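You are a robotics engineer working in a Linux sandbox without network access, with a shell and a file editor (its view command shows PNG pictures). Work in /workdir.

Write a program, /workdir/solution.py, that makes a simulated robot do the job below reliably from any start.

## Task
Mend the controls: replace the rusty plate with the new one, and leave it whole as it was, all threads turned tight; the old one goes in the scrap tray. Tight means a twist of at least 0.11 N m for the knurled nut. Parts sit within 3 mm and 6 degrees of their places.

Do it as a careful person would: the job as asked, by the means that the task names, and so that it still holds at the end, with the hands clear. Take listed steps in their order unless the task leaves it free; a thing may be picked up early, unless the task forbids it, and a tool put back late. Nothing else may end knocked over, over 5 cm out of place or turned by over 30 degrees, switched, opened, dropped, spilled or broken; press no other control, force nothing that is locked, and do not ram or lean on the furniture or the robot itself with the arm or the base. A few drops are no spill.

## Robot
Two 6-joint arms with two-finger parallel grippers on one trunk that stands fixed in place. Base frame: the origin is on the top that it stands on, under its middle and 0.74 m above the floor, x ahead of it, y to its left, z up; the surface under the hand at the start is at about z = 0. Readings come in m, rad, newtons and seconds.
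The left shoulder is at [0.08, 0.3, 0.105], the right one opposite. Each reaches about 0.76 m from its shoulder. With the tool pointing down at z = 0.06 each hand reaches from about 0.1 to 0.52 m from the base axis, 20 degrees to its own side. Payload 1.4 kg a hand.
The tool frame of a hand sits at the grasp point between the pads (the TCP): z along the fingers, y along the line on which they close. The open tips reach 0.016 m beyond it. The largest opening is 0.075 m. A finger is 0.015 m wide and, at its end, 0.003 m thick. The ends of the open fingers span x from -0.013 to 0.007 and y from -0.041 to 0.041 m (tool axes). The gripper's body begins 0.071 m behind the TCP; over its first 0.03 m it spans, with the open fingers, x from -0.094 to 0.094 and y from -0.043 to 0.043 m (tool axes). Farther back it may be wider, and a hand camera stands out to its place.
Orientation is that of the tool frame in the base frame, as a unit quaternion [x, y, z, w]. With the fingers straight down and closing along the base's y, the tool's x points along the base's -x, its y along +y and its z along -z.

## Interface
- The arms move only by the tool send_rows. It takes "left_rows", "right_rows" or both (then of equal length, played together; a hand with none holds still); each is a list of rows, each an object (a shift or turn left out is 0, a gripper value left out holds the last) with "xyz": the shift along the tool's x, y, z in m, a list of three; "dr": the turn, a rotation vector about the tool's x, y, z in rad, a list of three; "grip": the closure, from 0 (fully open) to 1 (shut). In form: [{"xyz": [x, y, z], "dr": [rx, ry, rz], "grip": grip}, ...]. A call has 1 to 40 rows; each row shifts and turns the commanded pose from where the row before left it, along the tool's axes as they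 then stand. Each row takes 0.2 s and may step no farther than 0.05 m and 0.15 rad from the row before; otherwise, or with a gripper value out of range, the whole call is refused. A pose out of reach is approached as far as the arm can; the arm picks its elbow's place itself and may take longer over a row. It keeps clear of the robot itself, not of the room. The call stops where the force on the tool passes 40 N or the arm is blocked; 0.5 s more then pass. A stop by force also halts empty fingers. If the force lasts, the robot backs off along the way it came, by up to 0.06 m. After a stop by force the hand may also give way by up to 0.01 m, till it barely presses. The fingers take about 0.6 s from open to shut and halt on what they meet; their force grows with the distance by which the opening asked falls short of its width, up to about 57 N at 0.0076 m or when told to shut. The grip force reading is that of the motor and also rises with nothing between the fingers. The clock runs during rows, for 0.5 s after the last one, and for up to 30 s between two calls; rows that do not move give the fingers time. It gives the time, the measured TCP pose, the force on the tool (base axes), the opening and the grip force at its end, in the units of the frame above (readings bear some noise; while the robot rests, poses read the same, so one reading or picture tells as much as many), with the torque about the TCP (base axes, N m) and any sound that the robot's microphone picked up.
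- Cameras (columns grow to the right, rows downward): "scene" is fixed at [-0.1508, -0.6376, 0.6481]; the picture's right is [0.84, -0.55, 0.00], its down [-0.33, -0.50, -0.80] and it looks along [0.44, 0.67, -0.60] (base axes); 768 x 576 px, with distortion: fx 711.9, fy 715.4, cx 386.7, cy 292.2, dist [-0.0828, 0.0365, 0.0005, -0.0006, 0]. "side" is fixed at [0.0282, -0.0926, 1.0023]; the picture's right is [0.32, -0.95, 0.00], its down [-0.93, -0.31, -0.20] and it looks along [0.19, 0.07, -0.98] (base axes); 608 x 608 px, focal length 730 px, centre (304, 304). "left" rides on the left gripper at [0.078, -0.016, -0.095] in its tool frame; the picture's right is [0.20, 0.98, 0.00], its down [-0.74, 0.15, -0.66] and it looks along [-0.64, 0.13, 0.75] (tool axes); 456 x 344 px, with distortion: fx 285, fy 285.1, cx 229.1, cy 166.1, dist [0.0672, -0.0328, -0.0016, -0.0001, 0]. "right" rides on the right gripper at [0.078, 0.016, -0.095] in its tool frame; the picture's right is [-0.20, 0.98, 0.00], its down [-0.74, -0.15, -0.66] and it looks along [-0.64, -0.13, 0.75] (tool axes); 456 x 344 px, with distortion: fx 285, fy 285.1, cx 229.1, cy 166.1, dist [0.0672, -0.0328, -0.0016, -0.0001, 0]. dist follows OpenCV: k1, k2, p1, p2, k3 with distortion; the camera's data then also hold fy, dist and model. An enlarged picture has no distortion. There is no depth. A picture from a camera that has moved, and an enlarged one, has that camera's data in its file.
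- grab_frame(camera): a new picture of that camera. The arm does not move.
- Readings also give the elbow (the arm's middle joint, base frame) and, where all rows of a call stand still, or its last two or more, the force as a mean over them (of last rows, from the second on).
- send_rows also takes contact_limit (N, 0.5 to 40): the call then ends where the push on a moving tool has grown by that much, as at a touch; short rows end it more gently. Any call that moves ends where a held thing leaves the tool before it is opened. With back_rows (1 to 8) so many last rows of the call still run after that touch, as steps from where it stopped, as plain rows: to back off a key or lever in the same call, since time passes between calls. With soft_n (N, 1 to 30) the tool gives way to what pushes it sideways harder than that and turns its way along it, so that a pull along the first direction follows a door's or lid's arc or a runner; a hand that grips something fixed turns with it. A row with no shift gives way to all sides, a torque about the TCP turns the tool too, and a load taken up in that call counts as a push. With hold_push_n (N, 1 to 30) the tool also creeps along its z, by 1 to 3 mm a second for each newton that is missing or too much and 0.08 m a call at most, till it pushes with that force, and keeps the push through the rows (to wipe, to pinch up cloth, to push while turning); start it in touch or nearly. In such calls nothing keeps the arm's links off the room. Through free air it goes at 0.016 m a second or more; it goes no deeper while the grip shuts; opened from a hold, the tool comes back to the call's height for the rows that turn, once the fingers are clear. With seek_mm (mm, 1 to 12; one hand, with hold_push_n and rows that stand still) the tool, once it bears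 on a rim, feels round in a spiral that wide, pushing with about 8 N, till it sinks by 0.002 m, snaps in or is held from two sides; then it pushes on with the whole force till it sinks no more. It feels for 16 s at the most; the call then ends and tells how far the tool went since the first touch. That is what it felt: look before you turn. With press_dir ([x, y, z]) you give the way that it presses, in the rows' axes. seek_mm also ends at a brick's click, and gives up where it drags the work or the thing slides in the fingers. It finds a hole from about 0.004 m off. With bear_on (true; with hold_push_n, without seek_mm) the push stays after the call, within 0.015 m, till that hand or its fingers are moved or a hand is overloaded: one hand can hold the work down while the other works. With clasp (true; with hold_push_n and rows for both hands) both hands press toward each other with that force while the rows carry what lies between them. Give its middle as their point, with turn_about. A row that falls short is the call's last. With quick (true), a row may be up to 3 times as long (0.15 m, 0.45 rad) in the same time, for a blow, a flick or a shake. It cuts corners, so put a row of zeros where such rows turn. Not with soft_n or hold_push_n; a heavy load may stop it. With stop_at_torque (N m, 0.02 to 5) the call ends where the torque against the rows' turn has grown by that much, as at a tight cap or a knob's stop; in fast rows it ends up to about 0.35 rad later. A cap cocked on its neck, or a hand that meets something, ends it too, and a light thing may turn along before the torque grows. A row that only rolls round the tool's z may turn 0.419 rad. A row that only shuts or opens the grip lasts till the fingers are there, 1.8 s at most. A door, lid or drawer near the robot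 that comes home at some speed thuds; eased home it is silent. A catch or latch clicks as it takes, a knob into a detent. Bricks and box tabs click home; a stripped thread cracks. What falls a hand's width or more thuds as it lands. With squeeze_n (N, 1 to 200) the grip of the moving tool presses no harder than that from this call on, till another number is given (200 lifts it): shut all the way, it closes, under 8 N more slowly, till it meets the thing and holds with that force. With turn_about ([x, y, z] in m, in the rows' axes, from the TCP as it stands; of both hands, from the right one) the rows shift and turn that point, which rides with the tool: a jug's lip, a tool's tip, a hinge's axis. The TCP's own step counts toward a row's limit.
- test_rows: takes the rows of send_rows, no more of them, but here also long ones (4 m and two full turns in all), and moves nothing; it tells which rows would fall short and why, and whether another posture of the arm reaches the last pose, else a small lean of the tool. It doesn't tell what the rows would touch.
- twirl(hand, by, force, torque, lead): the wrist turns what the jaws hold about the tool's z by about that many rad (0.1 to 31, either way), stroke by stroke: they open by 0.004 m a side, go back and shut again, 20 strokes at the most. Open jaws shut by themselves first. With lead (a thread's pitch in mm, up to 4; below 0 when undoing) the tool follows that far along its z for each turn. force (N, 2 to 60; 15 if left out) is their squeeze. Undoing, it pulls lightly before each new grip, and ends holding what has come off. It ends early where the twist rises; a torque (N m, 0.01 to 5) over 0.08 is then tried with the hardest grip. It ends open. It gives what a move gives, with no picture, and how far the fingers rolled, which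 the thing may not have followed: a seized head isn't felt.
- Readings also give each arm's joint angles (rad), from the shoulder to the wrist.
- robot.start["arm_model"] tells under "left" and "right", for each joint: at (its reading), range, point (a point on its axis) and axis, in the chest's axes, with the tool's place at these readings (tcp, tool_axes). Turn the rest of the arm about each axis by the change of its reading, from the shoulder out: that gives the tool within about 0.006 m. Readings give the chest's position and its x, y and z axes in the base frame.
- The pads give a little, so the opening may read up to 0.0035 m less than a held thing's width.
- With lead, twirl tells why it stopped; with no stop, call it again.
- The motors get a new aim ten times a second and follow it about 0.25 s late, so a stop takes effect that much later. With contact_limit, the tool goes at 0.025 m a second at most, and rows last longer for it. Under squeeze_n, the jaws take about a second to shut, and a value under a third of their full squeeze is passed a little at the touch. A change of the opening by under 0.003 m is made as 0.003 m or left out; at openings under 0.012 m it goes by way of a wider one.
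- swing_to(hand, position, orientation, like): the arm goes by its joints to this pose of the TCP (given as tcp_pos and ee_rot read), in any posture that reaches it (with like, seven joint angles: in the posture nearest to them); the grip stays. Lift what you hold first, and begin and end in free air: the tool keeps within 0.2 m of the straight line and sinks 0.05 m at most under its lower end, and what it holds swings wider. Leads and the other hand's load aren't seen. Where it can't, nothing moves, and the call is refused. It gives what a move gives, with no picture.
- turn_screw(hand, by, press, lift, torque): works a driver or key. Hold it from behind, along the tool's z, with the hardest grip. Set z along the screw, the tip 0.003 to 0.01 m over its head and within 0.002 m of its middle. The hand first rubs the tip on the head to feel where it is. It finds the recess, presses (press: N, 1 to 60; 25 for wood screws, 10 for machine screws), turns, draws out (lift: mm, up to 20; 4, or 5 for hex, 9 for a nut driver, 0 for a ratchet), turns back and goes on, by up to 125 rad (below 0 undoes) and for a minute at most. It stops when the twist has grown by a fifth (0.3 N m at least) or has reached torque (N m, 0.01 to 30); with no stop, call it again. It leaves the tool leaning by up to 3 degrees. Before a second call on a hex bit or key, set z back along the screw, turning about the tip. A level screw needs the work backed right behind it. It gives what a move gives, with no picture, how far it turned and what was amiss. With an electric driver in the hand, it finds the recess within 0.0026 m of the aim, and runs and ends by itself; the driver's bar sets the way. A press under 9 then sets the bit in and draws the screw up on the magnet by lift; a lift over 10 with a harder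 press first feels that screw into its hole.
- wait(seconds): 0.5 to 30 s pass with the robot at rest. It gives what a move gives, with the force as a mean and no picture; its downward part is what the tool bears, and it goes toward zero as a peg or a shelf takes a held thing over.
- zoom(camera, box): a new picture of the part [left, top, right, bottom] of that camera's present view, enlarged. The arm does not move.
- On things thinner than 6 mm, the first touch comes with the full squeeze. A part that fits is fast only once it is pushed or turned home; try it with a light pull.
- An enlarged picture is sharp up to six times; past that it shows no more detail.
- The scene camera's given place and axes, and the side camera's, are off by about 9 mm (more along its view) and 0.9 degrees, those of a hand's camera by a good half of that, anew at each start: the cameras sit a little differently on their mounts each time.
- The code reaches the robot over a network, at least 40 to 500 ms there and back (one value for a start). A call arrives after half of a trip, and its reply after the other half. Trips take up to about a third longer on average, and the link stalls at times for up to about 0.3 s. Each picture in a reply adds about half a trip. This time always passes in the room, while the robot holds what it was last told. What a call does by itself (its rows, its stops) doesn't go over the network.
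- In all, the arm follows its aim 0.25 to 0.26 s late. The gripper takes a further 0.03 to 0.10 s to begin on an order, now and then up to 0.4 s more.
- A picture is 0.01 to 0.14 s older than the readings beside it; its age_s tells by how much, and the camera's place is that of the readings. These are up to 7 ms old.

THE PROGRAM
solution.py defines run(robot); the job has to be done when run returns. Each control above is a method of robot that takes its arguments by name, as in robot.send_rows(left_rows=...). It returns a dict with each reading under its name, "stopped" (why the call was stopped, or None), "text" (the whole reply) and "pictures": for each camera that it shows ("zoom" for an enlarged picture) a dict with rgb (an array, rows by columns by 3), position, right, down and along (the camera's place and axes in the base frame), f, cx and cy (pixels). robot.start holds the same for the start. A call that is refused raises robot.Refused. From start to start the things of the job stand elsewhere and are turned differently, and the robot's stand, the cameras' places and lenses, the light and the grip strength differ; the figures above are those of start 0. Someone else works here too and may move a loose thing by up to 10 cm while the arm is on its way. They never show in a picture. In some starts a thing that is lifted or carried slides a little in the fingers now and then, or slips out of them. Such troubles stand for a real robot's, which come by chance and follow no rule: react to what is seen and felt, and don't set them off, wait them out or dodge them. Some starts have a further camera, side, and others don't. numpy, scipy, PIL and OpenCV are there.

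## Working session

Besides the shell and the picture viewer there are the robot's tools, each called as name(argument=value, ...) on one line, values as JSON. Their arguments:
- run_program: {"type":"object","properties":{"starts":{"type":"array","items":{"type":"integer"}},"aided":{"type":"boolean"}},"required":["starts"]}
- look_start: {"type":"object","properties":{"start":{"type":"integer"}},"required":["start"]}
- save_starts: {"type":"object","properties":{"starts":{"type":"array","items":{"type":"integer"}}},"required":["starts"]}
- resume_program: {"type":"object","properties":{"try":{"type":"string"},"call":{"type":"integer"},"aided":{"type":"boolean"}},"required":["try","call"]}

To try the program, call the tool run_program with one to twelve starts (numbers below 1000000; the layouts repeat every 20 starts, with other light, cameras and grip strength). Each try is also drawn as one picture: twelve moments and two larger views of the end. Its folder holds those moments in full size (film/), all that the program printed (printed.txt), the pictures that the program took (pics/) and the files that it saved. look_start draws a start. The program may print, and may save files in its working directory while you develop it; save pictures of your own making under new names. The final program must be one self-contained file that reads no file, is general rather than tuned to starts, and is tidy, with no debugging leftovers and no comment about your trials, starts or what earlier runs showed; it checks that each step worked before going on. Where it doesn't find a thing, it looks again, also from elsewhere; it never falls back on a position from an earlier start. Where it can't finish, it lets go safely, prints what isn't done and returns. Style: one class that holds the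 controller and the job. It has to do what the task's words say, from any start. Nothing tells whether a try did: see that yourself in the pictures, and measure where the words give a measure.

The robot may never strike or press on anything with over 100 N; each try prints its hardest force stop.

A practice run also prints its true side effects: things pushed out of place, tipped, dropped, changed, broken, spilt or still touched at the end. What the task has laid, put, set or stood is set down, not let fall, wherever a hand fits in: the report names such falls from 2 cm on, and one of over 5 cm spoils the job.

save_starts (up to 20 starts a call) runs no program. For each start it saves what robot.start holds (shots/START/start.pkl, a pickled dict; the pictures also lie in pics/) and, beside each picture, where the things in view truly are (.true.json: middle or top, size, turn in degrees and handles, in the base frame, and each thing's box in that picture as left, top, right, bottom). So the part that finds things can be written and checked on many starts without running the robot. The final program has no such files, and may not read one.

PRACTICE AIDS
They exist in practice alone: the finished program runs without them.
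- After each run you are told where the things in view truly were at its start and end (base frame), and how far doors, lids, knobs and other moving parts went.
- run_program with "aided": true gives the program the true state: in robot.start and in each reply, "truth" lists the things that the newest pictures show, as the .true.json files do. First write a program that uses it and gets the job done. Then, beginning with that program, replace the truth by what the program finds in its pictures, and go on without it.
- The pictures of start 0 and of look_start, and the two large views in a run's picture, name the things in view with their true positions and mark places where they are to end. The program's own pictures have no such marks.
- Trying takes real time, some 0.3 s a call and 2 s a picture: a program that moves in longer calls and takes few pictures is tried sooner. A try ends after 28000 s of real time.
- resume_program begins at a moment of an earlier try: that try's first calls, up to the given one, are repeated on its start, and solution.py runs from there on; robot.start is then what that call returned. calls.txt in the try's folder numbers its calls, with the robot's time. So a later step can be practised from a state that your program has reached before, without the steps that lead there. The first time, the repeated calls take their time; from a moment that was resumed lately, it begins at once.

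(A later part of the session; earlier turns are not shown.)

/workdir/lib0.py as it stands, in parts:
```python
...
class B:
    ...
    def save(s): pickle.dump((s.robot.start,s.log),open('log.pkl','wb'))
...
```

```bash
cd /workdir && sed -n 1400,1690p solution.py
```

```text
                turn += 0.1
            ends.append(sign * turn)
        return ends

    def roll(self, post, end, heights, pace=0.3, **options):
        """Turn the tool about a post, while its tips pass through some heights above the plate."""
        start = wrap(heading(self.tool()) - heading(self.over_nut(post, 0)))
        shares = np.linspace(0, 1, int(max(3, np.ceil(abs(end - start) / pace))) + 1)[1:]
        heights = np.interp(shares, np.linspace(0, 1, len(heights)), heights)
        targets = [self.over_nut(post, height, start + share * (end - start)) for share, height in zip(shares, heights)]
        if pace > 0.13:
            options.update(quick=True, turn_step=0.4)
        self.move(*targets, **options)

    def wind_back(self, post, turn, rise):
        """Let go of a nut that stands a rise above its seat, and place the fingers for the next stroke."""
        height = max(0.6 * MM, rise - 0.5 * MM)
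        self.roll(post, turn, [height + lift * MM for lift in (1, 3, 3, 3, 0)], opening=26 * MM)
        self.settle(self.over_nut(post, height, turn), 2 * MM, 0.6 * MM + rise / 4, 0.04)
        return height

    def unscrew(self, nut):
        """Undo a nut stroke by stroke, trying it with a light pull once it may be free, and lift it off."""
        post = nut.post
        self.open_to(nut.opening)
        self.approach(lambda: self.over_nut(post, 3 * MM))
        low, high = self.stroke_range(post)
        lead, rise = PITCH * (high - low) / (2 * np.pi), 0.0
        for stroke in range(int(2 * THREAD / lead)):
            height = self.wind_back(post, low, rise)
            lay = inverse(self.tool()) @ raised(self.seat(nut), rise)
            self.roll(post, high, [height, height + lead], opening=0, squeeze_n=40 if stroke else 60)
            rise = min(rise + lead, THREAD)
            if rise < THREAD:
                continue
            before = self.tool()[2, 3]
            self.move(self.over_nut(post, height + 13 * MM, high), step=0.004)
            if not self.holding(nut):
                self.open_to(nut.opening)
                if self.height_on_post(nut, rise) is None:
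                    nut.fitted, nut.frame = False, self.seat(nut)
                    return
            elif self.tool()[2, 3] > before + 6 * MM:
                self.hold(nut, lay)
                self.move(self.facing(self.on_jig(post, CLEAR), high), step=0.006)
                return
            self.move(self.over_nut(post, height, high), step=0.006)
        raise Unfinished("a nut did not come off")

    def twist_felt(self):
        return self.state[self.hand + "_wrist_torque"][2]

    def screw_on(self, nut):
        """Start the held nut on its thread and run it down; tells whether it got tight."""
        post = nut.post
        low, high = self.stroke_range(post)
        lead = PITCH * (high - low) / (2 * np.pi)
        self.leave()
        nut.fitted = True
        self.roll(post, low, [self.tool()[2, 3] - TIP - NUT_SEAT - 4 * MM] * 2, pace=0.12)
        rise, free = THREAD - lead / 2, [self.twist_felt()]
        for stroke in range(int(2 * THREAD / lead)):
            height = self.wind_back(post, high, rise) - (3 * MM if stroke < 2 else 0)
            self.roll(post, low, [height, height - lead], opening=0, squeeze_n=40)
            rise, self.friction[post] = max(rise - lead, 0), np.median(free)
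            if stroke < 3 or (self.holding(nut) and self.twist_felt() < self.friction[post] + 0.08):
                free.append(self.twist_felt())
            elif self.wrench(nut) > TIGHT / 2 and self.wrench(nut) > TIGHT:
                return True
        return False

    def wrench(self, nut):
        """A short stroke with the hardest grip; gives the twist with which the nut held out against it."""
        height, felt = self.wind_back(nut.post, 0.5, 1.5 * MM), []
        for turn in (0.17, -0.16, -0.5):
            self.roll(nut.post, turn, [height] * 2, pace=0.12, opening=None if felt else 0, squeeze_n=200)
            felt.append(self.twist_felt() - self.friction[nut.post])
        return np.mean(felt) * self.holding(nut)

    # ------------------------------------------------------------ putting parts on the posts

    def carrying(self, point, yaw):
        """The tool pose that has the held part upright with its foot on a point, and a plate or knob along a yaw."""
        if self.held.round:
            away = heading(self.facing(point))
            turn = np.clip(wrap(yaw - self.held.spin - away), -0.8, 0.8) * (self.held.kind == "knob")
            return upright(point, away + turn) @ inverse(self.held.grip)
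        both = [upright(point, yaw + turn) @ inverse(self.held.grip) for turn in (0, np.pi)]
        return min(both, key=lambda target: abs(self.turn_of(target)))

    def over_post(self, height, shift=(0, 0)):
        """The tool pose that has the held part on its post's axis, with its foot at a height."""
        return self.carrying(apply(self.jig, (shift[0], POSTS[self.held.post] + shift[1], height)), heading(self.jig))

    def thread(self, *ledges):
        """Carry the held part to its post, measure both there, and lower it past some ledges; tells whether it went."""
        self.hover(lambda: self.over_post(SHAFT_TOP + 10 * MM))
        self.measure_grip()
        self.settle(self.over_post(SHAFT_TOP + 5 * MM), 2 * MM, 2 * MM)
        self.sight()
        if all(self.lower_past(ledge) for ledge in ledges):
            return True
        self.lift(SHAFT_TOP + 12 * MM - self.foot_height())
        return False

    def lower_past(self, ledge):
        """Lower the held part past a ledge on its post; where it catches, circle lightly till it sinks."""
        for centre in np.array([(0, 0), (0, 0), (1, 0), (-1, 0), (0, 1), (0, -1)]) * 1.5 * MM:
            self.move(self.over_post(ledge + 4 * MM, centre), step=0.005)
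            self.settle(self.over_post(ledge + 2 * MM, centre), 0.7 * MM, MM, 0.015, 4)
            self.move(self.over_post(ledge - 4 * MM, centre), step=0.003)
            if self.foot_height() > ledge - 1.2 * MM:
                circles = [self.over_post(ledge - (0.5 + 4 * share) * MM,
                                          centre + (3 + 3 * share) * MM * np.array([np.cos(angle), np.sin(angle)]))
                           for share, angle in np.linspace((0, 0), (1, 8 * np.pi), 33)]
                self.move(*circles, self.over_post(ledge - 4 * MM, centre))
            if self.foot_height() < ledge - 1.2 * MM:
                return True
        return False

    def height_on_post(self, part, rise=0.0):
        """How far above its seat a picture shows a part, which is expected at a rise; None if it is not there."""
        seat = self.seat(part)
        view = self.look(apply(seat, part.middle), 0.05) if part.round else self.look()
        frame = self.match(view, part, raised(seat, rise), 3 * MM, doubt=3 * MM)
        if frame is None or np.linalg.norm(frame[:2, 3] - seat[:2, 3]) > 4 * MM:
            return None
        return frame[2, 3] - seat[2, 3]

    def is_home(self, part):
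        """Whether a part is seen on its seat, from here or else from one of two other sides."""
        for turn in (-0.8, 0.8, None):
            height = self.height_on_post(part)
            if height is not None and abs(height) < 4 * MM:
                return True
            if turn:
                self.hover(lambda: self.facing(self.on_jig(part.post, CLEAR + 0.01), turn))
        return False

    def locate(self, plate):
        """Find a loose plate. One that hangs on the posts, where it shows badly, is pressed level onto its seat."""
        with suppress(Unfinished):
            self.search(plate)
        offset = inverse(self.seat(plate)) @ plate.frame
        if not plate.seen or (np.linalg.norm(offset[:2, 3]) < 0.01 and abs(offset[0, 1]) < 0.1):
            astride = pointing_down((0, 0.024 * SIDE[self.hand], NUT_SEAT + TIP), -SIDE[self.hand] * np.pi / 2)
            self.open_to(18 * MM)
            self.approach(lambda: raised(self.jig @ astride, 25 * MM), 10 * MM)
            self.move(raised(self.jig @ astride, -8 * MM), step=0.003)
            plate.fitted = self.tool()[2, 3] < astride[2, 3] + 4 * MM
            self.move(raised(self.jig @ astride, 30 * MM), step=0.01)
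            self.open_to(OPEN)
            plate.fitted = plate.fitted and self.is_home(plate)
            if not plate.fitted:
                self.search(plate)

    # ------------------------------------------------------------ the steps
    # Each goes on from how things stand and tells whether its aim is reached, so that it can be repeated.

    def take_off(self, part):
        if part.fitted:
            self.use_nearer(self.on_jig(part.post, 0))
            (self.unscrew if part.kind == "nut" else self.take_from_seat)(part)
        return self.stand(part)

    def scrap(self, plate):
        """A plate that has fallen into the tray is taken up again and laid down, if the fingers get round it."""
        self.use("right")
        if not (self.held and self.tray.seen):
            self.search(self.tray)
        if not (self.held or plate.fitted):
            self.locate(plate)
            self.seen_in_tray += self.in_tray(plate)
            if self.in_tray(plate) and (self.laid or self.seen_in_tray > 3 or not self.grasp(plate, plate.frame)):
                return True
        self.laid = False
        if not self.held:
            (self.take_from_seat if plate.fitted else self.pick)(plate)
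        if self.held:
            self.travel(self.carrying((*self.tray.frame[:2, 3], 0.086), heading(self.tray.frame)))
            if self.spot(self.tray, 0.01):
                self.measure_grip()
                target = self.carrying((*self.tray.frame[:2, 3], TRAY_FLOOR), heading(self.tray.frame))
                self.laid = self.set_down(raised(target, max(0, TRAY_FLOOR - apply(target, (0, 0, TIP))[2])), 2.5 * MM)
        return False

    def in_tray(self, plate):
        body = apply(inverse(self.tray.frame) @ plate.frame, PLATE.vertices)
        return (np.abs(body).max(0) < (0.05, 0.105, 0.018)).all()

    def fit_plate(self, plate):
        self.use("left")
        if not self.held:
            self.locate(plate)
            if plate.fitted:
                return True
            if not self.pick(plate):
                return False
            self.measure_grip()
        if not self.thread(SHAFT_TOP, BUSH_TOP):
            return False
        self.move(self.over_post(PLATE_SEAT - 3 * MM), step=0.003)
        self.move(self.over_post(PLATE_SEAT + MM))
        plate.fitted = True
        self.withdraw(plate)
        plate.fitted = self.is_home(plate)
        return plate.fitted

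    def fit_nut(self, nut):
        """The thread takes one way up only, so a nut that would not tighten is taken off and turned over."""
        if nut.fitted:
            self.use_nearer(self.on_jig(nut.post, 0))
            self.unscrew(nut)
        if not (self.stand(nut) and self.pick(nut) and self.thread(SHAFT_TOP, BUSH_TOP)):
            return False
        tight = self.screw_on(nut)
        self.withdraw(nut)
        if not tight:
            self.unscrew(nut)
            if self.held:
                nut.grip = flipped(nut, nut.grip)
        return tight

    def retighten(self, nuts):
        """Tightening a nut eases the others, so all are gone over till none of them gives."""
        twists = []
        for nut in nuts[::SIDE[self.hand]]:
            self.use_nearer(self.on_jig(nut.post, 0))
            self.open_to(nut.opening)
            self.approach(lambda: self.over_nut(nut.post, 3 * MM))
            twists += [self.wrench(nut), self.wrench(nut)]
            self.withdraw(nut)
        return min(twists) > TIGHT

    def fit_knob(self, knob):
        """A knob is home when it has been heard to snap and is seen on its seat; else it is taken off again."""
        if knob.fitted:
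            self.take_from_seat(knob)
        snaps = self.snaps
        if not (self.stand(knob) and self.pick(knob) and self.thread(SHAFT_TOP)):
            return False
        self.move(self.over_post(KNOB_SEAT), step=0.004)
        for beyond in (18 * MM, 30 * MM, 42 * MM):
            self.move(self.over_post(KNOB_SEAT - beyond), step=0.003)
            if self.snaps > snaps:
                break
        self.move(self.over_post(KNOB_SEAT), step=0.008)
        knob.fitted = True
        self.withdraw(knob)
        return self.is_home(knob) and self.snaps > snaps

    def persist(self, step, part):
        for _ in range(12):
            with suppress(Slipped):
                if step(part):
                    return
        raise Unfinished("the step failed again and again")

    def prepare(self):
        for hand in ("right", "left"):
            self.use(hand)
            self.calibrate_camera()
        self.find_jig()
        self.tray.frame, self.new.frame = self.jig @ pose((0, -0.26, 0)), self.jig @ pose((0.03, 0.245, 0))

    def mend(self):
        steps = [("take the knobs off", self.take_off, self.knobs),
                 ("take the nuts off", self.take_off, self.nuts),
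                 ("put the rusty plate in the tray", self.scrap, [self.rusty]),
                 ("put the new plate on", self.fit_plate, [self.new]),
                 ("screw the nuts on", self.fit_nut, self.nuts),
                 ("make sure that all nuts are tight", self.retighten, [self.nuts]),
                 ("push the knobs on", self.fit_knob, self.knobs)]
        try:
            self.prepare()
            while steps:
                _, step, parts = steps[0]
                for part in parts[::SIDE[self.hand]]:
                    self.persist(step, part)
                del steps[0]
        except (Unfinished, self.robot.Refused) as reason:
            print(f"Stopped: {reason}. Not done: {'; '.join(name for name, _, _ in steps)}.")
            self.let_go()
        self.rest()


def run(robot):
    Mender(robot).mend()
```

```bash
cd /workdir && cp solution.py final_v7.py && for f in geo core job; do cp $f.py ${f}_v7.py; done; python3 -m pyflakes solution.py 2>/dev/null; grep -n "open(\|truth\|pickle\|imwrite\|print(" solution.py
```

```text
1681:            print(f"Stopped: {reason}. Not done: {'; '.join(name for name, _, _ in steps)}.")
```

run_program(starts=[144,245,346,447,548,649,750,851,1060,1161,1262,1363], aided=false)

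```text
start 144: the program ran to its end; ended at 1086 s after 673 calls; force stops 0; side effects: none; picture: runs/043_start144/film.png
truly, at the start (base frame, m): new plate middle [0.263, 0.229, 0.02], turned -87.0 degrees; knurled nut middle [0.232, 0.028, 0.047], turned -90.0 degrees; dome knob middle [0.232, 0.028, 0.062], turned -90.0 degrees; knurled nut middle [0.232, -0.02, 0.047], turned -90.0 degrees; dome knob middle [0.232, -0.02, 0.062], turned -90.0 degrees; knurled nut middle [0.232, -0.068, 0.047], turned -90.0 degrees; dome knob middle [0.232, -0.068, 0.062], turned -90.0 degrees; rusty plate middle [0.232, -0.02, 0.043], turned -90.0 degrees; scrap tray top [0.244, -0.26, 0.004], turned -97.0 degrees; scrap tray middle [0.244, -0.26, 0.014], turned -97.0 degrees; control parts board middle [0.215, 0.226, 0.01], turned -87.0 degrees; control leaflet middle [0.486, 0.023, 0.133], turned -103.0 degrees; blue patch lead middle [0.271, -0.566, 0.003]; control jig middle [0.232, -0.02, 0.032], turned -90.0 degrees; carton middle [0.197, 0.61, 0.009], turned 0.0 degrees
truly, at the end (base frame, m): new plate middle [0.232, -0.02, 0.043], turned -91.0 degrees; knurled nut middle [0.232, 0.028, 0.047], turned -63.0 degrees; dome knob middle [0.232, 0.028, 0.062], turned -91.0 degrees; knurled nut middle [0.232, -0.02, 0.047], turned -99.0 degrees; dome knob middle [0.232, -0.02, 0.062], turned -89.0 degrees; knurled nut middle [0.232, -0.068, 0.047], turned -80.0 degrees; dome knob middle [0.232, -0.068, 0.062], turned -90.0 degrees; rusty plate middle [0.243, -0.265, 0.005], turned -97.0 degrees; scrap tray top [0.244, -0.26, 0.004], turned -97.0 degrees; scrap tray middle [0.244, -0.26, 0.014], turned -97.0 degrees; control parts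 board middle [0.215, 0.226, 0.01], turned -87.0 degrees; blue patch lead middle [0.271, -0.566, 0.003]; red patch lead middle [0.189, -0.567, 0.003]; yellow patch lead middle [0.353, -0.566, 0.003]; blue plug middle [0.291, -0.65, 0.006], turned 87.0 degrees; yellow plug middle [0.333, -0.65, 0.006], turned 96.0 degrees
truly, parts that move: shipping box right lid wing turns from 90 (shut) to 0 (open) degrees: 0 at the start, 0 to 0 on the way, 0 at the end

start 245: the program ran to its end; ended at 1163 s after 696 calls; force stops 0; side effects: none; picture: runs/043_start245/film.png
truly, at the start (base frame, m): new plate middle [0.337, 0.251, 0.02], turned -108.0 degrees; knurled nut middle [0.282, 0.078, 0.047], turned -90.0 degrees; dome knob middle [0.282, 0.078, 0.062], turned -90.0 degrees; knurled nut middle [0.282, 0.03, 0.047], turned -90.0 degrees; dome knob middle [0.282, 0.03, 0.062], turned -90.0 degrees; knurled nut middle [0.282, -0.018, 0.047], turned -90.0 degrees; dome knob middle [0.282, -0.018, 0.062], turned -90.0 degrees; rusty plate middle [0.282, 0.03, 0.043], turned -90.0 degrees; scrap tray top [0.255, -0.243, 0.004], turned -75.0 degrees; control parts board middle [0.291, 0.265, 0.01], turned -108.0 degrees; scrap tray middle [0.255, -0.243, 0.014], turned -75.0 degrees; yellow patch lead middle [0.403, -0.516, 0.003]; blue patch lead middle [0.321, -0.516, 0.003]; control jig middle [0.282, 0.03, 0.032], turned -90.0 degrees; control leaflet middle [0.565, 0.017, 0.133], turned -95.0 degrees
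truly, at the end (base frame, m): new plate middle [0.282, 0.031, 0.043], turned -91.0 degrees; knurled nut middle [0.282, 0.078, 0.047], turned -64.0 degrees; dome knob middle [0.282, 0.078, 0.062], turned -89.0 degrees; knurled nut middle [0.282, 0.03, 0.047], turned -42.0 degrees; dome knob middle [0.282, 0.03, 0.062], turned -90.0 degrees; knurled nut middle [0.283, -0.018, 0.047], turned -75.0 degrees; dome knob middle [0.283, -0.018, 0.062], turned -90.0 degrees; rusty plate middle [0.256, -0.239, 0.005], turned -75.0 degrees; scrap tray top [0.255, -0.243, 0.004], turned -75.0 degrees; control parts board middle [0.291, 0.265, 0.01], turned -108.0 degrees; red patch lead middle [0.239, -0.517, 0.003]; scrap tray middle [0.255, -0.243, 0.014], turned -75.0 degrees; blue patch lead middle [0.321, -0.516, 0.003]; red plug middle [0.219, -0.6, 0.006], turned 90.0 degrees; red plug middle [0.259, -0.6, 0.006], turned 86.0 degrees; yellow patch lead middle [0.403, -0.516, 0.003]
truly, parts that move: shipping box right side turns from 90 (shut) to 0 (open) degrees: 0 at the start, 0 to 0 on the way, 0 at the end

start 346: the program ran to its end; ended at 1052 s after 675 calls; force stops 0; side effects: none; picture: runs/043_start346/film.png
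truly, at the start (base frame, m): new plate middle [0.249, 0.334, 0.02], turned -91.0 degrees; dome knob middle [0.232, 0.128, 0.062], turned -90.0 degrees; dome knob middle [0.232, 0.08, 0.062], turned -90.0 degrees; dome knob middle [0.232, 0.032, 0.062], turned -90.0 degrees; rusty plate middle [0.232, 0.08, 0.043], turned -90.0 degrees; scrap tray top [0.183, -0.208, 0.004], turned -95.0 degrees; control parts board middle [0.201, 0.335, 0.01], turned -91.0 degrees; yellow patch lead middle [0.353, -0.466, 0.003]; blue patch lead middle [0.271, -0.466, 0.003]; control jig middle [0.232, 0.08, 0.032], turned -90.0 degrees; scrap tray middle [0.183, -0.208, 0.014], turned -95.0 degrees; yellow plug middle [0.373, -0.55, 0.006], turned 65.0 degrees; yellow plug middle [0.333, -0.55, 0.006], turned 96.0 degrees; red patch lead middle [0.189, -0.467, 0.003]; blue plug middle [0.291, -0.55, 0.006], turned 87.0 degrees; blue plug middle [0.251, -0.55, 0.006], turned 125.0 degrees
truly, at the end (base frame, m): new plate middle [0.232, 0.081, 0.043], turned -90.0 degrees; dome knob middle [0.232, 0.128, 0.062], turned -90.0 degrees; knurled nut middle [0.232, 0.08, 0.047], turned -65.0 degrees; dome knob middle [0.232, 0.08, 0.062], turned -126.0 degrees; knurled nut middle [0.232, 0.032, 0.047], turned 69.0 degrees; dome knob middle [0.232, 0.032, 0.062], turned -90.0 degrees; rusty plate middle [0.183, -0.202, 0.005], turned -95.0 degrees; scrap tray top [0.183, -0.208, 0.004], turned -95.0 degrees; control parts board middle [0.201, 0.335, 0.01], turned -91.0 degrees; blue patch lead middle [0.271, -0.466, 0.003]; red patch lead middle [0.189, -0.467, 0.003]; yellow patch lead middle [0.353, -0.466, 0.003]; blue plug middle [0.251, -0.55, 0.006], turned 125.0 degrees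; blue plug middle [0.291, -0.55, 0.006], turned 87.0 degrees; red plug middle [0.209, -0.55, 0.006], turned 86.0 degrees; yellow plug middle [0.333, -0.55, 0.006], turned 96.0 degrees

start 447: the program ran to its end; ended at 1161 s after 735 calls; force stops 0; side effects: none; picture: runs/043_start447/film.png
truly, at the start (base frame, m): new plate middle [0.306, 0.212, 0.02], turned -72.0 degrees; knurled nut middle [0.282, -0.022, 0.047], turned -90.0 degrees; dome knob middle [0.282, -0.022, 0.062], turned -90.0 degrees; knurled nut middle [0.282, -0.07, 0.047], turned -90.0 degrees; dome knob middle [0.282, -0.07, 0.062], turned -90.0 degrees; knurled nut middle [0.282, -0.118, 0.047], turned -90.0 degrees; dome knob middle [0.282, -0.118, 0.062], turned -90.0 degrees; rusty plate middle [0.282, -0.07, 0.043], turned -90.0 degrees; scrap tray top [0.281, -0.309, 0.004], turned -104.0 degrees; scrap tray middle [0.281, -0.309, 0.014], turned -104.0 degrees; control parts board middle [0.26, 0.197, 0.01], turned -72.0 degrees; control jig middle [0.282, -0.07, 0.032], turned -90.0 degrees; carton middle [0.247, 0.56, 0.009], turned 0.0 degrees; control leaflet middle [0.586, -0.031, 0.133], turned -103.0 degrees; shipping box right lid wing middle [0.355, 0.68, 0.002], turned to 0.0 degrees (shut 90.0, open 0.0); shipping box right back ear middle [0.261, 0.67, 0.002], turned to 0.0 degrees (shut 90.0, open 0.0)
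truly, at the end (base frame, m): new plate middle [0.282, -0.071, 0.043], turned -91.0 degrees; knurled nut middle [0.282, -0.022, 0.047], turned -136.0 degrees; dome knob middle [0.282, -0.022, 0.062], turned -90.0 degrees; knurled nut middle [0.282, -0.07, 0.047], turned -71.0 degrees; dome knob middle [0.282, -0.07, 0.062], turned -89.0 degrees; knurled nut middle [0.281, -0.118, 0.047], turned -105.0 degrees; dome knob middle [0.281, -0.118, 0.062], turned -91.0 degrees; rusty plate middle [0.28, -0.308, 0.005], turned -104.0 degrees; scrap tray top [0.281, -0.309, 0.004], turned -104.0 degrees; scrap tray middle [0.281, -0.309, 0.014], turned -104.0 degrees; control parts board middle [0.26, 0.197, 0.01], turned -72.0 degrees; carton middle [0.247, 0.56, 0.009], turned 0.0 degrees; carton middle [0.117, 0.56, 0.011], turned 0.0 degrees; red patch lead middle [0.239, -0.617, 0.003]; blue patch lead middle [0.321, -0.616, 0.003]; yellow patch lead middle [0.403, -0.616, 0.003]
truly, parts that move: shipping box right lid wing turns from 90 (shut) to 0 (open) degrees: 0 at the start, 0 to 0 on the way, 0 at the end; shipping box right back ear turns from 90 (shut) to 0 (open) degrees: 0 at the start, 0 to 0 on the way, 0 at the end; shipping box right side turns from 90 (shut) to 0 (open) degrees: 0 at the start, 0 to 0 on the way, 0 at the end; shipping box back wall turns from 90 (shut) to 0 (open) degrees: -0 at the start, -0 to -0 on the way, -0 at the end

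start 548: the program ran to its end; ended at 1299 s after 693 calls; force stops 0; side effects: none; picture: runs/043_start548/film.png
truly, at the start (base frame, m): new plate middle [0.291, 0.404, 0.02], turned -59.0 degrees; knurled nut middle [0.282, 0.178, 0.047], turned -90.0 degrees; dome knob middle [0.282, 0.178, 0.062], turned -90.0 degrees; knurled nut middle [0.282, 0.13, 0.047], turned -90.0 degrees; dome knob middle [0.282, 0.13, 0.062], turned -90.0 degrees; knurled nut middle [0.282, 0.082, 0.047], turned -90.0 degrees; dome knob middle [0.282, 0.082, 0.062], turned -90.0 degrees; rusty plate middle [0.282, 0.13, 0.043], turned -90.0 degrees; scrap tray top [0.272, -0.128, 0.004], turned -76.0 degrees; yellow patch lead middle [0.403, -0.416, 0.003]; blue patch lead middle [0.321, -0.416, 0.003]; control leaflet middle [0.549, 0.162, 0.133], turned -81.0 degrees; control parts board middle [0.25, 0.38, 0.01], turned -59.0 degrees; control jig middle [0.282, 0.13, 0.032], turned -90.0 degrees; red patch lead middle [0.239, -0.417, 0.003]; yellow plug middle [0.383, -0.5, 0.006], turned 96.0 degrees
truly, at the end (base frame, m): new plate middle [0.281, 0.13, 0.043], turned -91.0 degrees; knurled nut middle [0.282, 0.179, 0.047], turned -24.0 degrees; dome knob middle [0.282, 0.179, 0.062], turned -143.0 degrees; knurled nut middle [0.281, 0.131, 0.047], turned -29.0 degrees; dome knob middle [0.281, 0.131, 0.062], turned -90.0 degrees; knurled nut middle [0.281, 0.083, 0.047], turned -70.0 degrees; dome knob middle [0.281, 0.083, 0.062], turned -90.0 degrees; rusty plate middle [0.274, -0.13, 0.005], turned -76.0 degrees; red patch lead middle [0.239, -0.417, 0.003]; control parts board middle [0.25, 0.38, 0.01], turned -59.0 degrees; blue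 patch lead middle [0.321, -0.416, 0.003]; red plug middle [0.259, -0.5, 0.006], turned 86.0 degrees; blue plug middle [0.301, -0.5, 0.006], turned 125.0 degrees; red plug middle [0.219, -0.5, 0.006], turned 90.0 degrees; blue plug middle [0.341, -0.5, 0.006], turned 87.0 degrees; yellow patch lead middle [0.403, -0.416, 0.003]

start 649: the program ran to its end; ended at 1123 s after 719 calls; force stops 0; side effects: none; picture: runs/043_start649/film.png
truly, at the start (base frame, m): new plate middle [0.335, 0.293, 0.02], turned -103.0 degrees; knurled nut middle [0.282, 0.078, 0.047], turned -90.0 degrees; dome knob middle [0.282, 0.078, 0.062], turned -90.0 degrees; knurled nut middle [0.282, 0.03, 0.047], turned -90.0 degrees; dome knob middle [0.282, 0.03, 0.062], turned -90.0 degrees; knurled nut middle [0.282, -0.018, 0.047], turned -90.0 degrees; dome knob middle [0.282, -0.018, 0.062], turned -90.0 degrees; rusty plate middle [0.282, 0.03, 0.043], turned -90.0 degrees; scrap tray top [0.253, -0.263, 0.004], turned -88.0 degrees; control parts board middle [0.288, 0.303, 0.01], turned -103.0 degrees; scrap tray middle [0.253, -0.263, 0.014], turned -88.0 degrees; yellow patch lead middle [0.403, -0.516, 0.003]; blue patch lead middle [0.321, -0.516, 0.003]; control leaflet middle [0.556, 0.062, 0.133], turned -97.0 degrees; red patch lead middle [0.239, -0.517, 0.003]; control jig middle [0.282, 0.03, 0.032], turned -90.0 degrees
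truly, at the end (base frame, m): new plate middle [0.282, 0.03, 0.043], turned -91.0 degrees; knurled nut middle [0.282, 0.078, 0.047], turned -93.0 degrees; dome knob middle [0.282, 0.078, 0.062], turned -89.0 degrees; knurled nut middle [0.282, 0.03, 0.047], turned -72.0 degrees; dome knob middle [0.282, 0.03, 0.062], turned -91.0 degrees; knurled nut middle [0.281, -0.018, 0.047], turned -136.0 degrees; dome knob middle [0.281, -0.018, 0.062], turned -89.0 degrees; rusty plate middle [0.257, -0.264, 0.005], turned -88.0 degrees; scrap tray top [0.257, -0.263, 0.004], turned -88.0 degrees; control parts board middle [0.288, 0.303, 0.01], turned -103.0 degrees; scrap tray middle [0.257, -0.263, 0.014], turned -88.0 degrees; red patch lead middle [0.239, -0.517, 0.003]; blue patch lead middle [0.321, -0.516, 0.003]; yellow patch lead middle [0.403, -0.516, 0.003]; blue plug middle [0.301, -0.6, 0.006], turned 125.0 degrees; blue plug middle [0.341, -0.6, 0.006], turned 87.0 degrees
truly, parts that move: shipping box right back ear turns from 90 (shut) to 0 (open) degrees: 0 at the start, 0 to 0 on the way, 0 at the end

start 750: the program ran to its end; ended at 972 s after 623 calls; force stops 0; side effects: none; picture: runs/043_start750/film.png
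truly, at the start (base frame, m): new plate middle [0.283, 0.343, 0.02], turned -110.0 degrees; knurled nut middle [0.232, 0.178, 0.047], turned -90.0 degrees; dome knob middle [0.232, 0.178, 0.062], turned -90.0 degrees; knurled nut middle [0.232, 0.13, 0.047], turned -90.0 degrees; dome knob middle [0.232, 0.13, 0.062], turned -90.0 degrees; knurled nut middle [0.232, 0.082, 0.047], turned -90.0 degrees; dome knob middle [0.232, 0.082, 0.062], turned -90.0 degrees; rusty plate middle [0.232, 0.13, 0.043], turned -90.0 degrees; scrap tray top [0.193, -0.142, 0.004], turned -93.0 degrees; control leaflet middle [0.5, 0.184, 0.133], turned -86.0 degrees; yellow patch lead middle [0.353, -0.416, 0.003]; blue patch lead middle [0.271, -0.416, 0.003]; control parts board middle [0.238, 0.359, 0.01], turned -110.0 degrees; yellow plug middle [0.373, -0.5, 0.006], turned 65.0 degrees; yellow plug middle [0.333, -0.5, 0.006], turned 96.0 degrees; blue plug middle [0.291, -0.5, 0.006], turned 87.0 degrees
truly, at the end (base frame, m): new plate middle [0.232, 0.131, 0.043], turned -91.0 degrees; knurled nut middle [0.232, 0.179, 0.047], turned -32.0 degrees; dome knob middle [0.232, 0.179, 0.062], turned -90.0 degrees; knurled nut middle [0.232, 0.131, 0.047], turned -30.0 degrees; dome knob middle [0.232, 0.131, 0.062], turned -90.0 degrees; knurled nut middle [0.232, 0.083, 0.047], turned -47.0 degrees; dome knob middle [0.232, 0.083, 0.062], turned -91.0 degrees; rusty plate middle [0.199, -0.147, 0.005], turned -93.0 degrees; scrap tray top [0.202, -0.142, 0.004], turned -93.0 degrees; control parts board middle [0.238, 0.359, 0.01], turned -110.0 degrees; blue patch lead middle [0.271, -0.416, 0.003]; red patch lead middle [0.189, -0.417, 0.003]; yellow patch lead middle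 [0.353, -0.416, 0.003]; blue plug middle [0.251, -0.5, 0.006], turned 125.0 degrees; blue plug middle [0.291, -0.5, 0.006], turned 87.0 degrees; red plug middle [0.209, -0.5, 0.006], turned 86.0 degrees

start 851: the program ran to its end; ended at 1329 s after 716 calls; force stops 0; side effects: none; picture: runs/043_start851/film.png
truly, at the start (base frame, m): new plate middle [0.297, 0.24, 0.02], turned -91.0 degrees; knurled nut middle [0.282, 0.078, 0.047], turned -90.0 degrees; dome knob middle [0.282, 0.078, 0.062], turned -90.0 degrees; knurled nut middle [0.282, 0.03, 0.047], turned -90.0 degrees; dome knob middle [0.282, 0.03, 0.062], turned -90.0 degrees; knurled nut middle [0.282, -0.018, 0.047], turned -90.0 degrees; dome knob middle [0.282, -0.018, 0.062], turned -90.0 degrees; rusty plate middle [0.282, 0.03, 0.043], turned -90.0 degrees; scrap tray top [0.325, -0.196, 0.004], turned -87.0 degrees; scrap tray middle [0.325, -0.196, 0.014], turned -87.0 degrees; control parts board middle [0.249, 0.241, 0.01], turned -91.0 degrees; yellow patch lead middle [0.403, -0.516, 0.003]; control leaflet middle [0.532, 0.083, 0.133], turned -101.0 degrees; blue patch lead middle [0.321, -0.516, 0.003]; red patch lead middle [0.239, -0.517, 0.003]; control jig middle [0.282, 0.03, 0.032], turned -90.0 degrees
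truly, at the end (base frame, m): new plate middle [0.282, 0.031, 0.043], turned -91.0 degrees; knurled nut middle [0.282, 0.078, 0.047], turned -91.0 degrees; dome knob middle [0.282, 0.078, 0.062], turned -90.0 degrees; knurled nut middle [0.282, 0.03, 0.047], turned -35.0 degrees; dome knob middle [0.282, 0.03, 0.062], turned -89.0 degrees; knurled nut middle [0.282, -0.018, 0.047], turned -47.0 degrees; dome knob middle [0.282, -0.018, 0.062], turned -90.0 degrees; rusty plate middle [0.325, -0.197, 0.005], turned -87.0 degrees; scrap tray top [0.325, -0.196, 0.004], turned -87.0 degrees; control parts board middle [0.249, 0.241, 0.01], turned -91.0 degrees; red patch lead middle [0.239, -0.517, 0.003]; blue patch lead middle [0.321, -0.516, 0.003]; scrap tray middle [0.325, -0.196, 0.014], turned -87.0 degrees; yellow patch lead middle [0.403, -0.516, 0.003]; blue plug middle [0.301, -0.6, 0.006], turned 125.0 degrees; blue plug middle [0.341, -0.6, 0.006], turned 87.0 degrees
truly, parts that move: shipping box right back ear turns from 90 (shut) to 0 (open) degrees: 0 at the start, 0 to 0 on the way, 0 at the end

start 1060: the program ran to its end; ended at 1417 s after 693 calls; force stops 0; side effects: none; picture: runs/043_start1060/film.png
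truly, at the start (base frame, m): new plate middle [0.272, 0.197, 0.02], turned -127.0 degrees; knurled nut middle [0.232, 0.028, 0.047], turned -90.0 degrees; dome knob middle [0.232, 0.028, 0.062], turned -90.0 degrees; knurled nut middle [0.232, -0.02, 0.047], turned -90.0 degrees; dome knob middle [0.232, -0.02, 0.062], turned -90.0 degrees; knurled nut middle [0.232, -0.068, 0.047], turned -90.0 degrees; dome knob middle [0.232, -0.068, 0.062], turned -90.0 degrees; rusty plate middle [0.232, -0.02, 0.043], turned -90.0 degrees; scrap tray top [0.274, -0.266, 0.004], turned -75.0 degrees; scrap tray middle [0.274, -0.266, 0.014], turned -75.0 degrees; control parts board middle [0.233, 0.225, 0.01], turned -127.0 degrees; control leaflet middle [0.535, -0.07, 0.133], turned -85.0 degrees; control jig middle [0.232, -0.02, 0.032], turned -90.0 degrees; carton middle [0.197, 0.61, 0.009], turned 0.0 degrees
truly, at the end (base frame, m): new plate middle [0.232, -0.02, 0.043], turned -91.0 degrees; knurled nut middle [0.233, 0.028, 0.047], turned -136.0 degrees; dome knob middle [0.233, 0.028, 0.062], turned -90.0 degrees; knurled nut middle [0.232, -0.02, 0.047], turned -101.0 degrees; dome knob middle [0.232, -0.02, 0.062], turned -89.0 degrees; knurled nut middle [0.232, -0.068, 0.047], turned -44.0 degrees; dome knob middle [0.232, -0.068, 0.062], turned -90.0 degrees; rusty plate middle [0.272, -0.267, 0.005], turned 104.0 degrees; scrap tray top [0.274, -0.266, 0.004], turned -75.0 degrees; scrap tray middle [0.274, -0.266, 0.014], turned -75.0 degrees; control parts board middle [0.233, 0.225, 0.01], turned -127.0 degrees; carton middle [0.197, 0.61, 0.009], turned 0.0 degrees; blue patch lead middle [0.271, -0.566, 0.003]; red patch lead middle [0.189,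 -0.567, 0.003]; yellow patch lead middle [0.353, -0.566, 0.003]; control jig middle [0.232, -0.02, 0.032], turned -91.0 degrees
truly, parts that move: shipping box right back ear turns from 90 (shut) to 0 (open) degrees: 0 at the start, 0 to 0 on the way, 0 at the end; shipping box right side turns from 90 (shut) to 0 (open) degrees: 0 at the start, 0 to 0 on the way, 0 at the end

start 1161: the program ran to its end; ended at 1034 s after 641 calls; force stops 0; side effects: none; picture: runs/043_start1161/film.png
truly, at the start (base frame, m): new plate middle [0.286, 0.306, 0.02], turned -99.0 degrees; knurled nut middle [0.232, 0.128, 0.047], turned -90.0 degrees; dome knob middle [0.232, 0.128, 0.062], turned -90.0 degrees; knurled nut middle [0.232, 0.08, 0.047], turned -90.0 degrees; dome knob middle [0.232, 0.08, 0.062], turned -90.0 degrees; knurled nut middle [0.232, 0.032, 0.047], turned -90.0 degrees; dome knob middle [0.232, 0.032, 0.062], turned -90.0 degrees; rusty plate middle [0.232, 0.08, 0.043], turned -90.0 degrees; control parts board middle [0.239, 0.313, 0.01], turned -99.0 degrees; yellow patch lead middle [0.353, -0.466, 0.003]; blue patch lead middle [0.271, -0.466, 0.003]; scrap tray middle [0.209, -0.197, 0.014], turned -64.0 degrees; control jig middle [0.232, 0.08, 0.032], turned -90.0 degrees; control leaflet middle [0.491, 0.083, 0.133], turned -82.0 degrees; red patch lead middle [0.189, -0.467, 0.003]; blue plug middle [0.251, -0.55, 0.006], turned 125.0 degrees
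truly, at the end (base frame, m): new plate middle [0.232, 0.081, 0.043], turned -91.0 degrees; knurled nut middle [0.233, 0.129, 0.047], turned -122.0 degrees; dome knob middle [0.233, 0.129, 0.062], turned -91.0 degrees; knurled nut middle [0.232, 0.081, 0.047], turned -102.0 degrees; dome knob middle [0.232, 0.081, 0.062], turned -90.0 degrees; knurled nut middle [0.232, 0.033, 0.047], turned -95.0 degrees; dome knob middle [0.232, 0.033, 0.062], turned -91.0 degrees; rusty plate middle [0.203, -0.191, 0.005], turned -64.0 degrees; scrap tray top [0.205, -0.199, 0.004], turned -64.0 degrees; control parts board middle [0.239, 0.313, 0.01], turned -99.0 degrees; red patch lead middle [0.189, -0.467, 0.003]; blue patch lead middle [0.271, -0.466, 0.003]; scrap tray middle [0.205, -0.199, 0.014], turned -64.0 degrees; yellow patch lead middle [0.353, -0.466, 0.003]; red plug middle [0.209, -0.55, 0.006], turned 86.0 degrees; blue plug middle [0.251, -0.55, 0.006], turned 125.0 degrees

start 1262: the program ran to its end; ended at 1200 s after 653 calls; force stops 0; side effects: none; picture: runs/043_start1262/film.png
truly, at the start (base frame, m): new plate middle [0.291, 0.33, 0.02], turned -102.0 degrees; knurled nut middle [0.282, 0.128, 0.047], turned -90.0 degrees; dome knob middle [0.282, 0.128, 0.062], turned -90.0 degrees; knurled nut middle [0.282, 0.08, 0.047], turned -90.0 degrees; dome knob middle [0.282, 0.08, 0.062], turned -90.0 degrees; knurled nut middle [0.282, 0.032, 0.047], turned -90.0 degrees; dome knob middle [0.282, 0.032, 0.062], turned -90.0 degrees; rusty plate middle [0.282, 0.08, 0.043], turned -90.0 degrees; control parts board middle [0.244, 0.34, 0.01], turned -102.0 degrees; scrap tray middle [0.297, -0.166, 0.014], turned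 -91.0 degrees; yellow patch lead middle [0.403, -0.466, 0.003]; blue patch lead middle [0.321, -0.466, 0.003]; red patch lead middle [0.239, -0.467, 0.003]; control jig middle [0.282, 0.08, 0.032], turned -90.0 degrees; control leaflet middle [0.584, 0.077, 0.133], turned -91.0 degrees; blue plug middle [0.301, -0.55, 0.006], turned 125.0 degrees
truly, at the end (base frame, m): new plate middle [0.282, 0.081, 0.043], turned -91.0 degrees; knurled nut middle [0.282, 0.129, 0.047], turned -101.0 degrees; dome knob middle [0.282, 0.129, 0.062], turned -90.0 degrees; knurled nut middle [0.282, 0.081, 0.047], turned -86.0 degrees; dome knob middle [0.282, 0.081, 0.062], turned -90.0 degrees; knurled nut middle [0.282, 0.033, 0.047], turned -71.0 degrees; dome knob middle [0.282, 0.033, 0.062], turned -89.0 degrees; rusty plate middle [0.297, -0.171, 0.005], turned -91.0 degrees; scrap tray top [0.297, -0.166, 0.004], turned -91.0 degrees; control parts board middle [0.244, 0.34, 0.01], turned -102.0 degrees; red patch lead middle [0.239, -0.467, 0.003]; blue patch lead middle [0.321, -0.466, 0.003]; red plug middle [0.219, -0.55, 0.006], turned 90.0 degrees; red plug middle [0.259, -0.55, 0.006], turned 86.0 degrees; blue plug middle [0.301, -0.55, 0.006], turned 125.0 degrees; scrap tray middle [0.297, -0.166, 0.014], turned -91.0 degrees

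start 1363: the program ran to its end; ended at 1145 s after 652 calls; force stops 0; side effects: none; picture: runs/043_start1363/film.png
truly, at the start (base frame, m): new plate middle [0.339, 0.36, 0.02], turned -83.0 degrees; knurled nut middle [0.282, 0.178, 0.047], turned -90.0 degrees; dome knob middle [0.282, 0.178, 0.062], turned -90.0 degrees; knurled nut middle [0.282, 0.13, 0.047], turned -90.0 degrees; dome knob middle [0.282, 0.13, 0.062], turned -90.0 degrees; knurled nut middle [0.282, 0.082, 0.047], turned -90.0 degrees; dome knob middle [0.282, 0.082, 0.062], turned -90.0 degrees; rusty plate middle [0.282, 0.13, 0.043], turned -90.0 degrees; scrap tray top [0.235, -0.137, 0.004], turned -102.0 degrees; yellow patch lead middle [0.403, -0.416, 0.003]; control parts board middle [0.292, 0.354, 0.01], turned -83.0 degrees; blue patch lead middle [0.321, -0.416, 0.003]; control leaflet middle [0.59, 0.183, 0.133], turned -100.0 degrees; control jig middle [0.282, 0.13, 0.032], turned -90.0 degrees; yellow plug middle [0.383, -0.5, 0.006], turned 96.0 degrees; yellow plug middle [0.423, -0.5, 0.006], turned 65.0 degrees
truly, at the end (base frame, m): new plate middle [0.281, 0.131, 0.043], turned -91.0 degrees; knurled nut middle [0.282, 0.179, 0.047], turned -109.0 degrees; dome knob middle [0.282, 0.179, 0.062], turned -90.0 degrees; knurled nut middle [0.282, 0.131, 0.047], turned -75.0 degrees; dome knob middle [0.282, 0.131, 0.062], turned -90.0 degrees; knurled nut middle [0.281, 0.083, 0.047], turned -29.0 degrees; dome knob middle [0.281, 0.083, 0.062], turned -89.0 degrees; rusty plate middle [0.237, -0.13, 0.005], turned -102.0 degrees; scrap tray top [0.235, -0.137, 0.004], turned -102.0 degrees; control parts board middle [0.292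, 0.354, 0.01], turned -83.0 degrees; red patch lead middle [0.239, -0.417, 0.003]; blue patch lead middle [0.321, -0.416, 0.003]; red plug middle [0.259, -0.5, 0.006], turned 86.0 degrees; blue plug middle [0.301, -0.5, 0.006], turned 125.0 degrees; red plug middle [0.219, -0.5, 0.006], turned 90.0 degrees; yellow patch lead middle [0.403, -0.416, 0.003]
```

```bash
cd /workdir; for d in runs/043_*; do echo $d $(wc -c < $d/printed.txt) $(ls $d | tr '\n' ' '); done; head -30 runs/043_start346/calls.txt | cut -c1-220; cat tw.py
```

```text
runs/043_start1060 0 calls.txt film film.png pics printed.txt solution.py
runs/043_start1161 0 calls.txt film film.png pics printed.txt solution.py
runs/043_start1262 0 calls.txt film film.png pics printed.txt solution.py
runs/043_start1363 0 calls.txt film film.png pics printed.txt solution.py
runs/043_start144 0 calls.txt film film.png pics printed.txt solution.py
runs/043_start245 0 calls.txt film film.png pics printed.txt solution.py
runs/043_start346 0 calls.txt film film.png pics printed.txt solution.py
runs/043_start447 0 calls.txt film film.png pics printed.txt solution.py
runs/043_start548 0 calls.txt film film.png pics printed.txt solution.py
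runs/043_start649 0 calls.txt film film.png pics printed.txt solution.py
runs/043_start750 0 calls.txt film film.png pics printed.txt solution.py
runs/043_start851 0 calls.txt film film.png pics printed.txt solution.py
1 0.8 s send_rows
2 2.4 s send_rows
3 2.5 s grab_frame
4 2.7 s zoom
5 4.0 s send_rows
6 4.8 s send_rows
7 5.8 s send_rows
8 6.1 s grab_frame
9 6.2 s zoom
10 9.4 s send_rows
11 9.4 s grab_frame
12 12.5 s send_rows
13 12.6 s grab_frame
14 13.6 s send_rows
15 13.6 s grab_frame
16 15.5 s send_rows
17 15.6 s grab_frame
18 17.4 s send_rows
19 17.6 s grab_frame
20 19.3 s send_rows
21 19.4 s grab_frame
22 19.6 s test_rows
23 20.6 s send_rows
24 21.8 s send_rows
25 21.9 s grab_frame
26 22.8 s send_rows
27 24.2 s send_rows
28 24.3 s grab_frame
29 26.0 s send_rows
30 27.6 s send_rows
import re,glob,sys,numpy as np
for f in sorted(glob.glob(f'runs/{sys.argv[1]}_start*/log.txt')):
    out=[];rolled=[];step=''
    for l in open(f):
        if 'STEP' in l or 'AGAIN retighten' in l:
            step=l.split()[2];out.append('|' if step!='retighten' else '\n      R:')
        m=re.search(r'tightened \[(.*?)\].*Tz (\S+) w \S+ (\S+)',l)
        if m:
            v=np.array(m[1].split(),float);fr=float(m[2])-v[-1];out.append('%d'%(100*v.mean())+('(%d)'%round(100*fr) if out[-1][-1] in '|:' else ''));g=m[3]
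    s=' '.join(out).strip('| ')
    if s: print(f[9:16],g,s)
```

View /workdir/runs/043_start346/film.png

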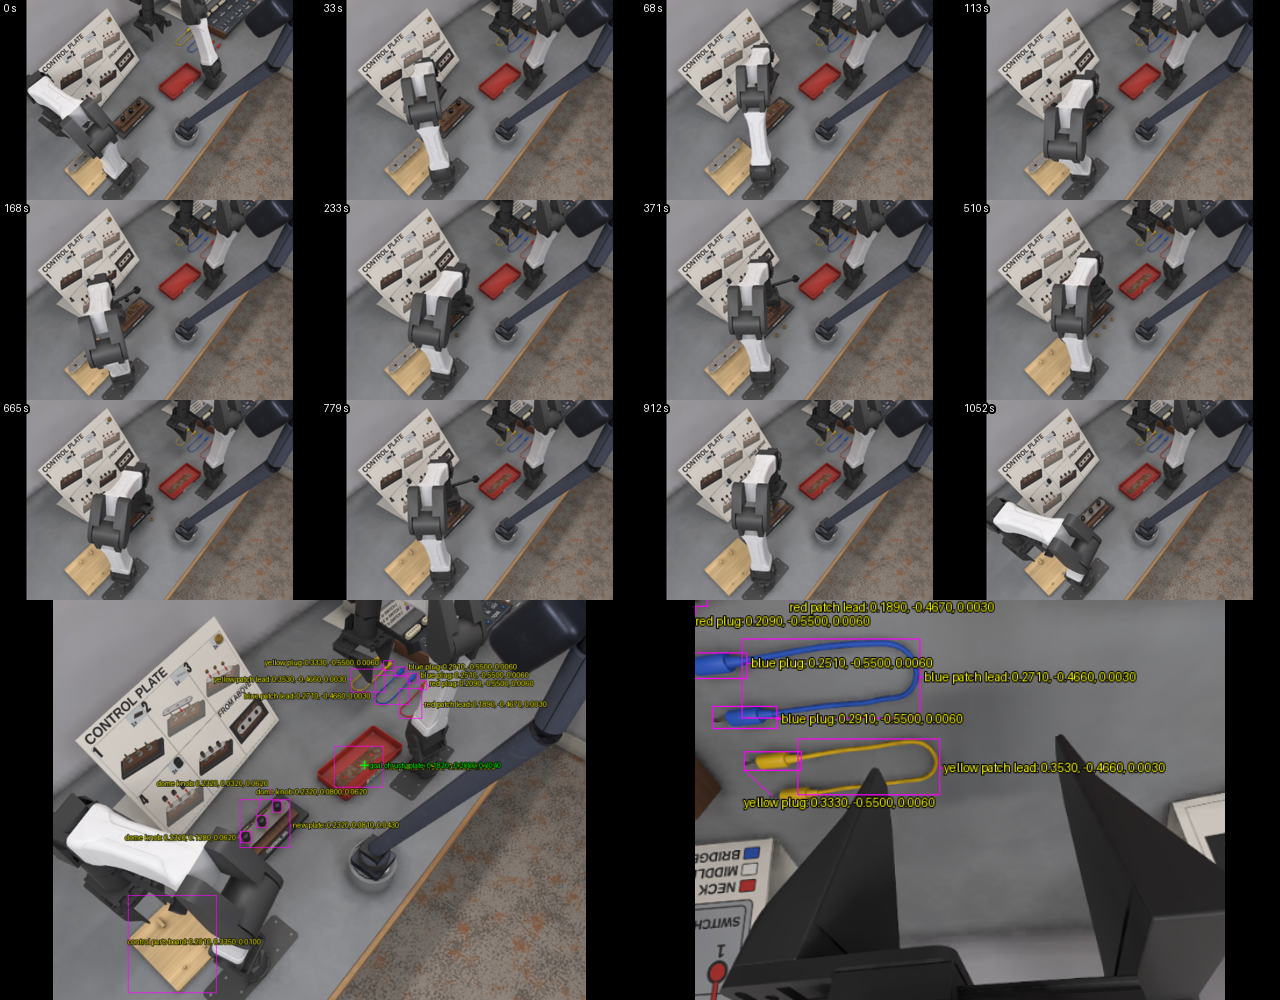

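```bash
cd /workdir && python3 - <<'E'
import glob
from PIL import Image, ImageDraw
rows=[]
for s in (346,548):
    z=sorted(glob.glob(f'runs/043_start{s}/pics/*zoom*.png'))
    a=sorted(glob.glob(f'runs/043_start{s}/pics/*.png'))
    print(s,len(z),len(a),z[-14:])
    rows.append(z[-12:])
W,H=320,240
im=Image.new('RGB',(W*4,H*6))
k=0
for r in rows:
    for f in r:
        t=Image.open(f).convert('RGB').resize((W,H));ImageDraw.Draw(t).text((3,3),f[9:],fill=(255,255,0))
        im.paste(t,((k%4)*W,(k//4)*H));k+=1
im.save('t.png')
E
```

```text
346 39 119 ['runs/043_start346/pics/638_zoom.png', 'runs/043_start346/pics/654_zoom.png', 'runs/043_start346/pics/659_zoom.png', 'runs/043_start346/pics/664_zoom.png', 'runs/043_start346/pics/666_zoom.png', 'runs/043_start346/pics/668_zoom.png', 'runs/043_start346/pics/673_zoom.png', 'runs/043_start346/pics/677_zoom.png', 'runs/043_start346/pics/683_zoom.png', 'runs/043_start346/pics/698_zoom.png', 'runs/043_start346/pics/703_zoom.png', 'runs/043_start346/pics/706_zoom.png', 'runs/043_start346/pics/711_zoom.png', 'runs/043_start346/pics/731_zoom.png']
548 39 121 ['runs/043_start548/pics/641_zoom.png', 'runs/043_start548/pics/643_zoom.png', 'runs/043_start548/pics/648_zoom.png', 'runs/043_start548/pics/651_zoom.png', 'runs/043_start548/pics/663_zoom.png', 'runs/043_start548/pics/679_zoom.png', 'runs/043_start548/pics/684_zoom.png', 'runs/043_start548/pics/688_zoom.png', 'runs/043_start548/pics/699_zoom.png', 'runs/043_start548/pics/716_zoom.png', 'runs/043_start548/pics/721_zoom.png', 'runs/043_start548/pics/724_zoom.png', 'runs/043_start548/pics/735_zoom.png', 'runs/043_start548/pics/755_zoom.png']
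```

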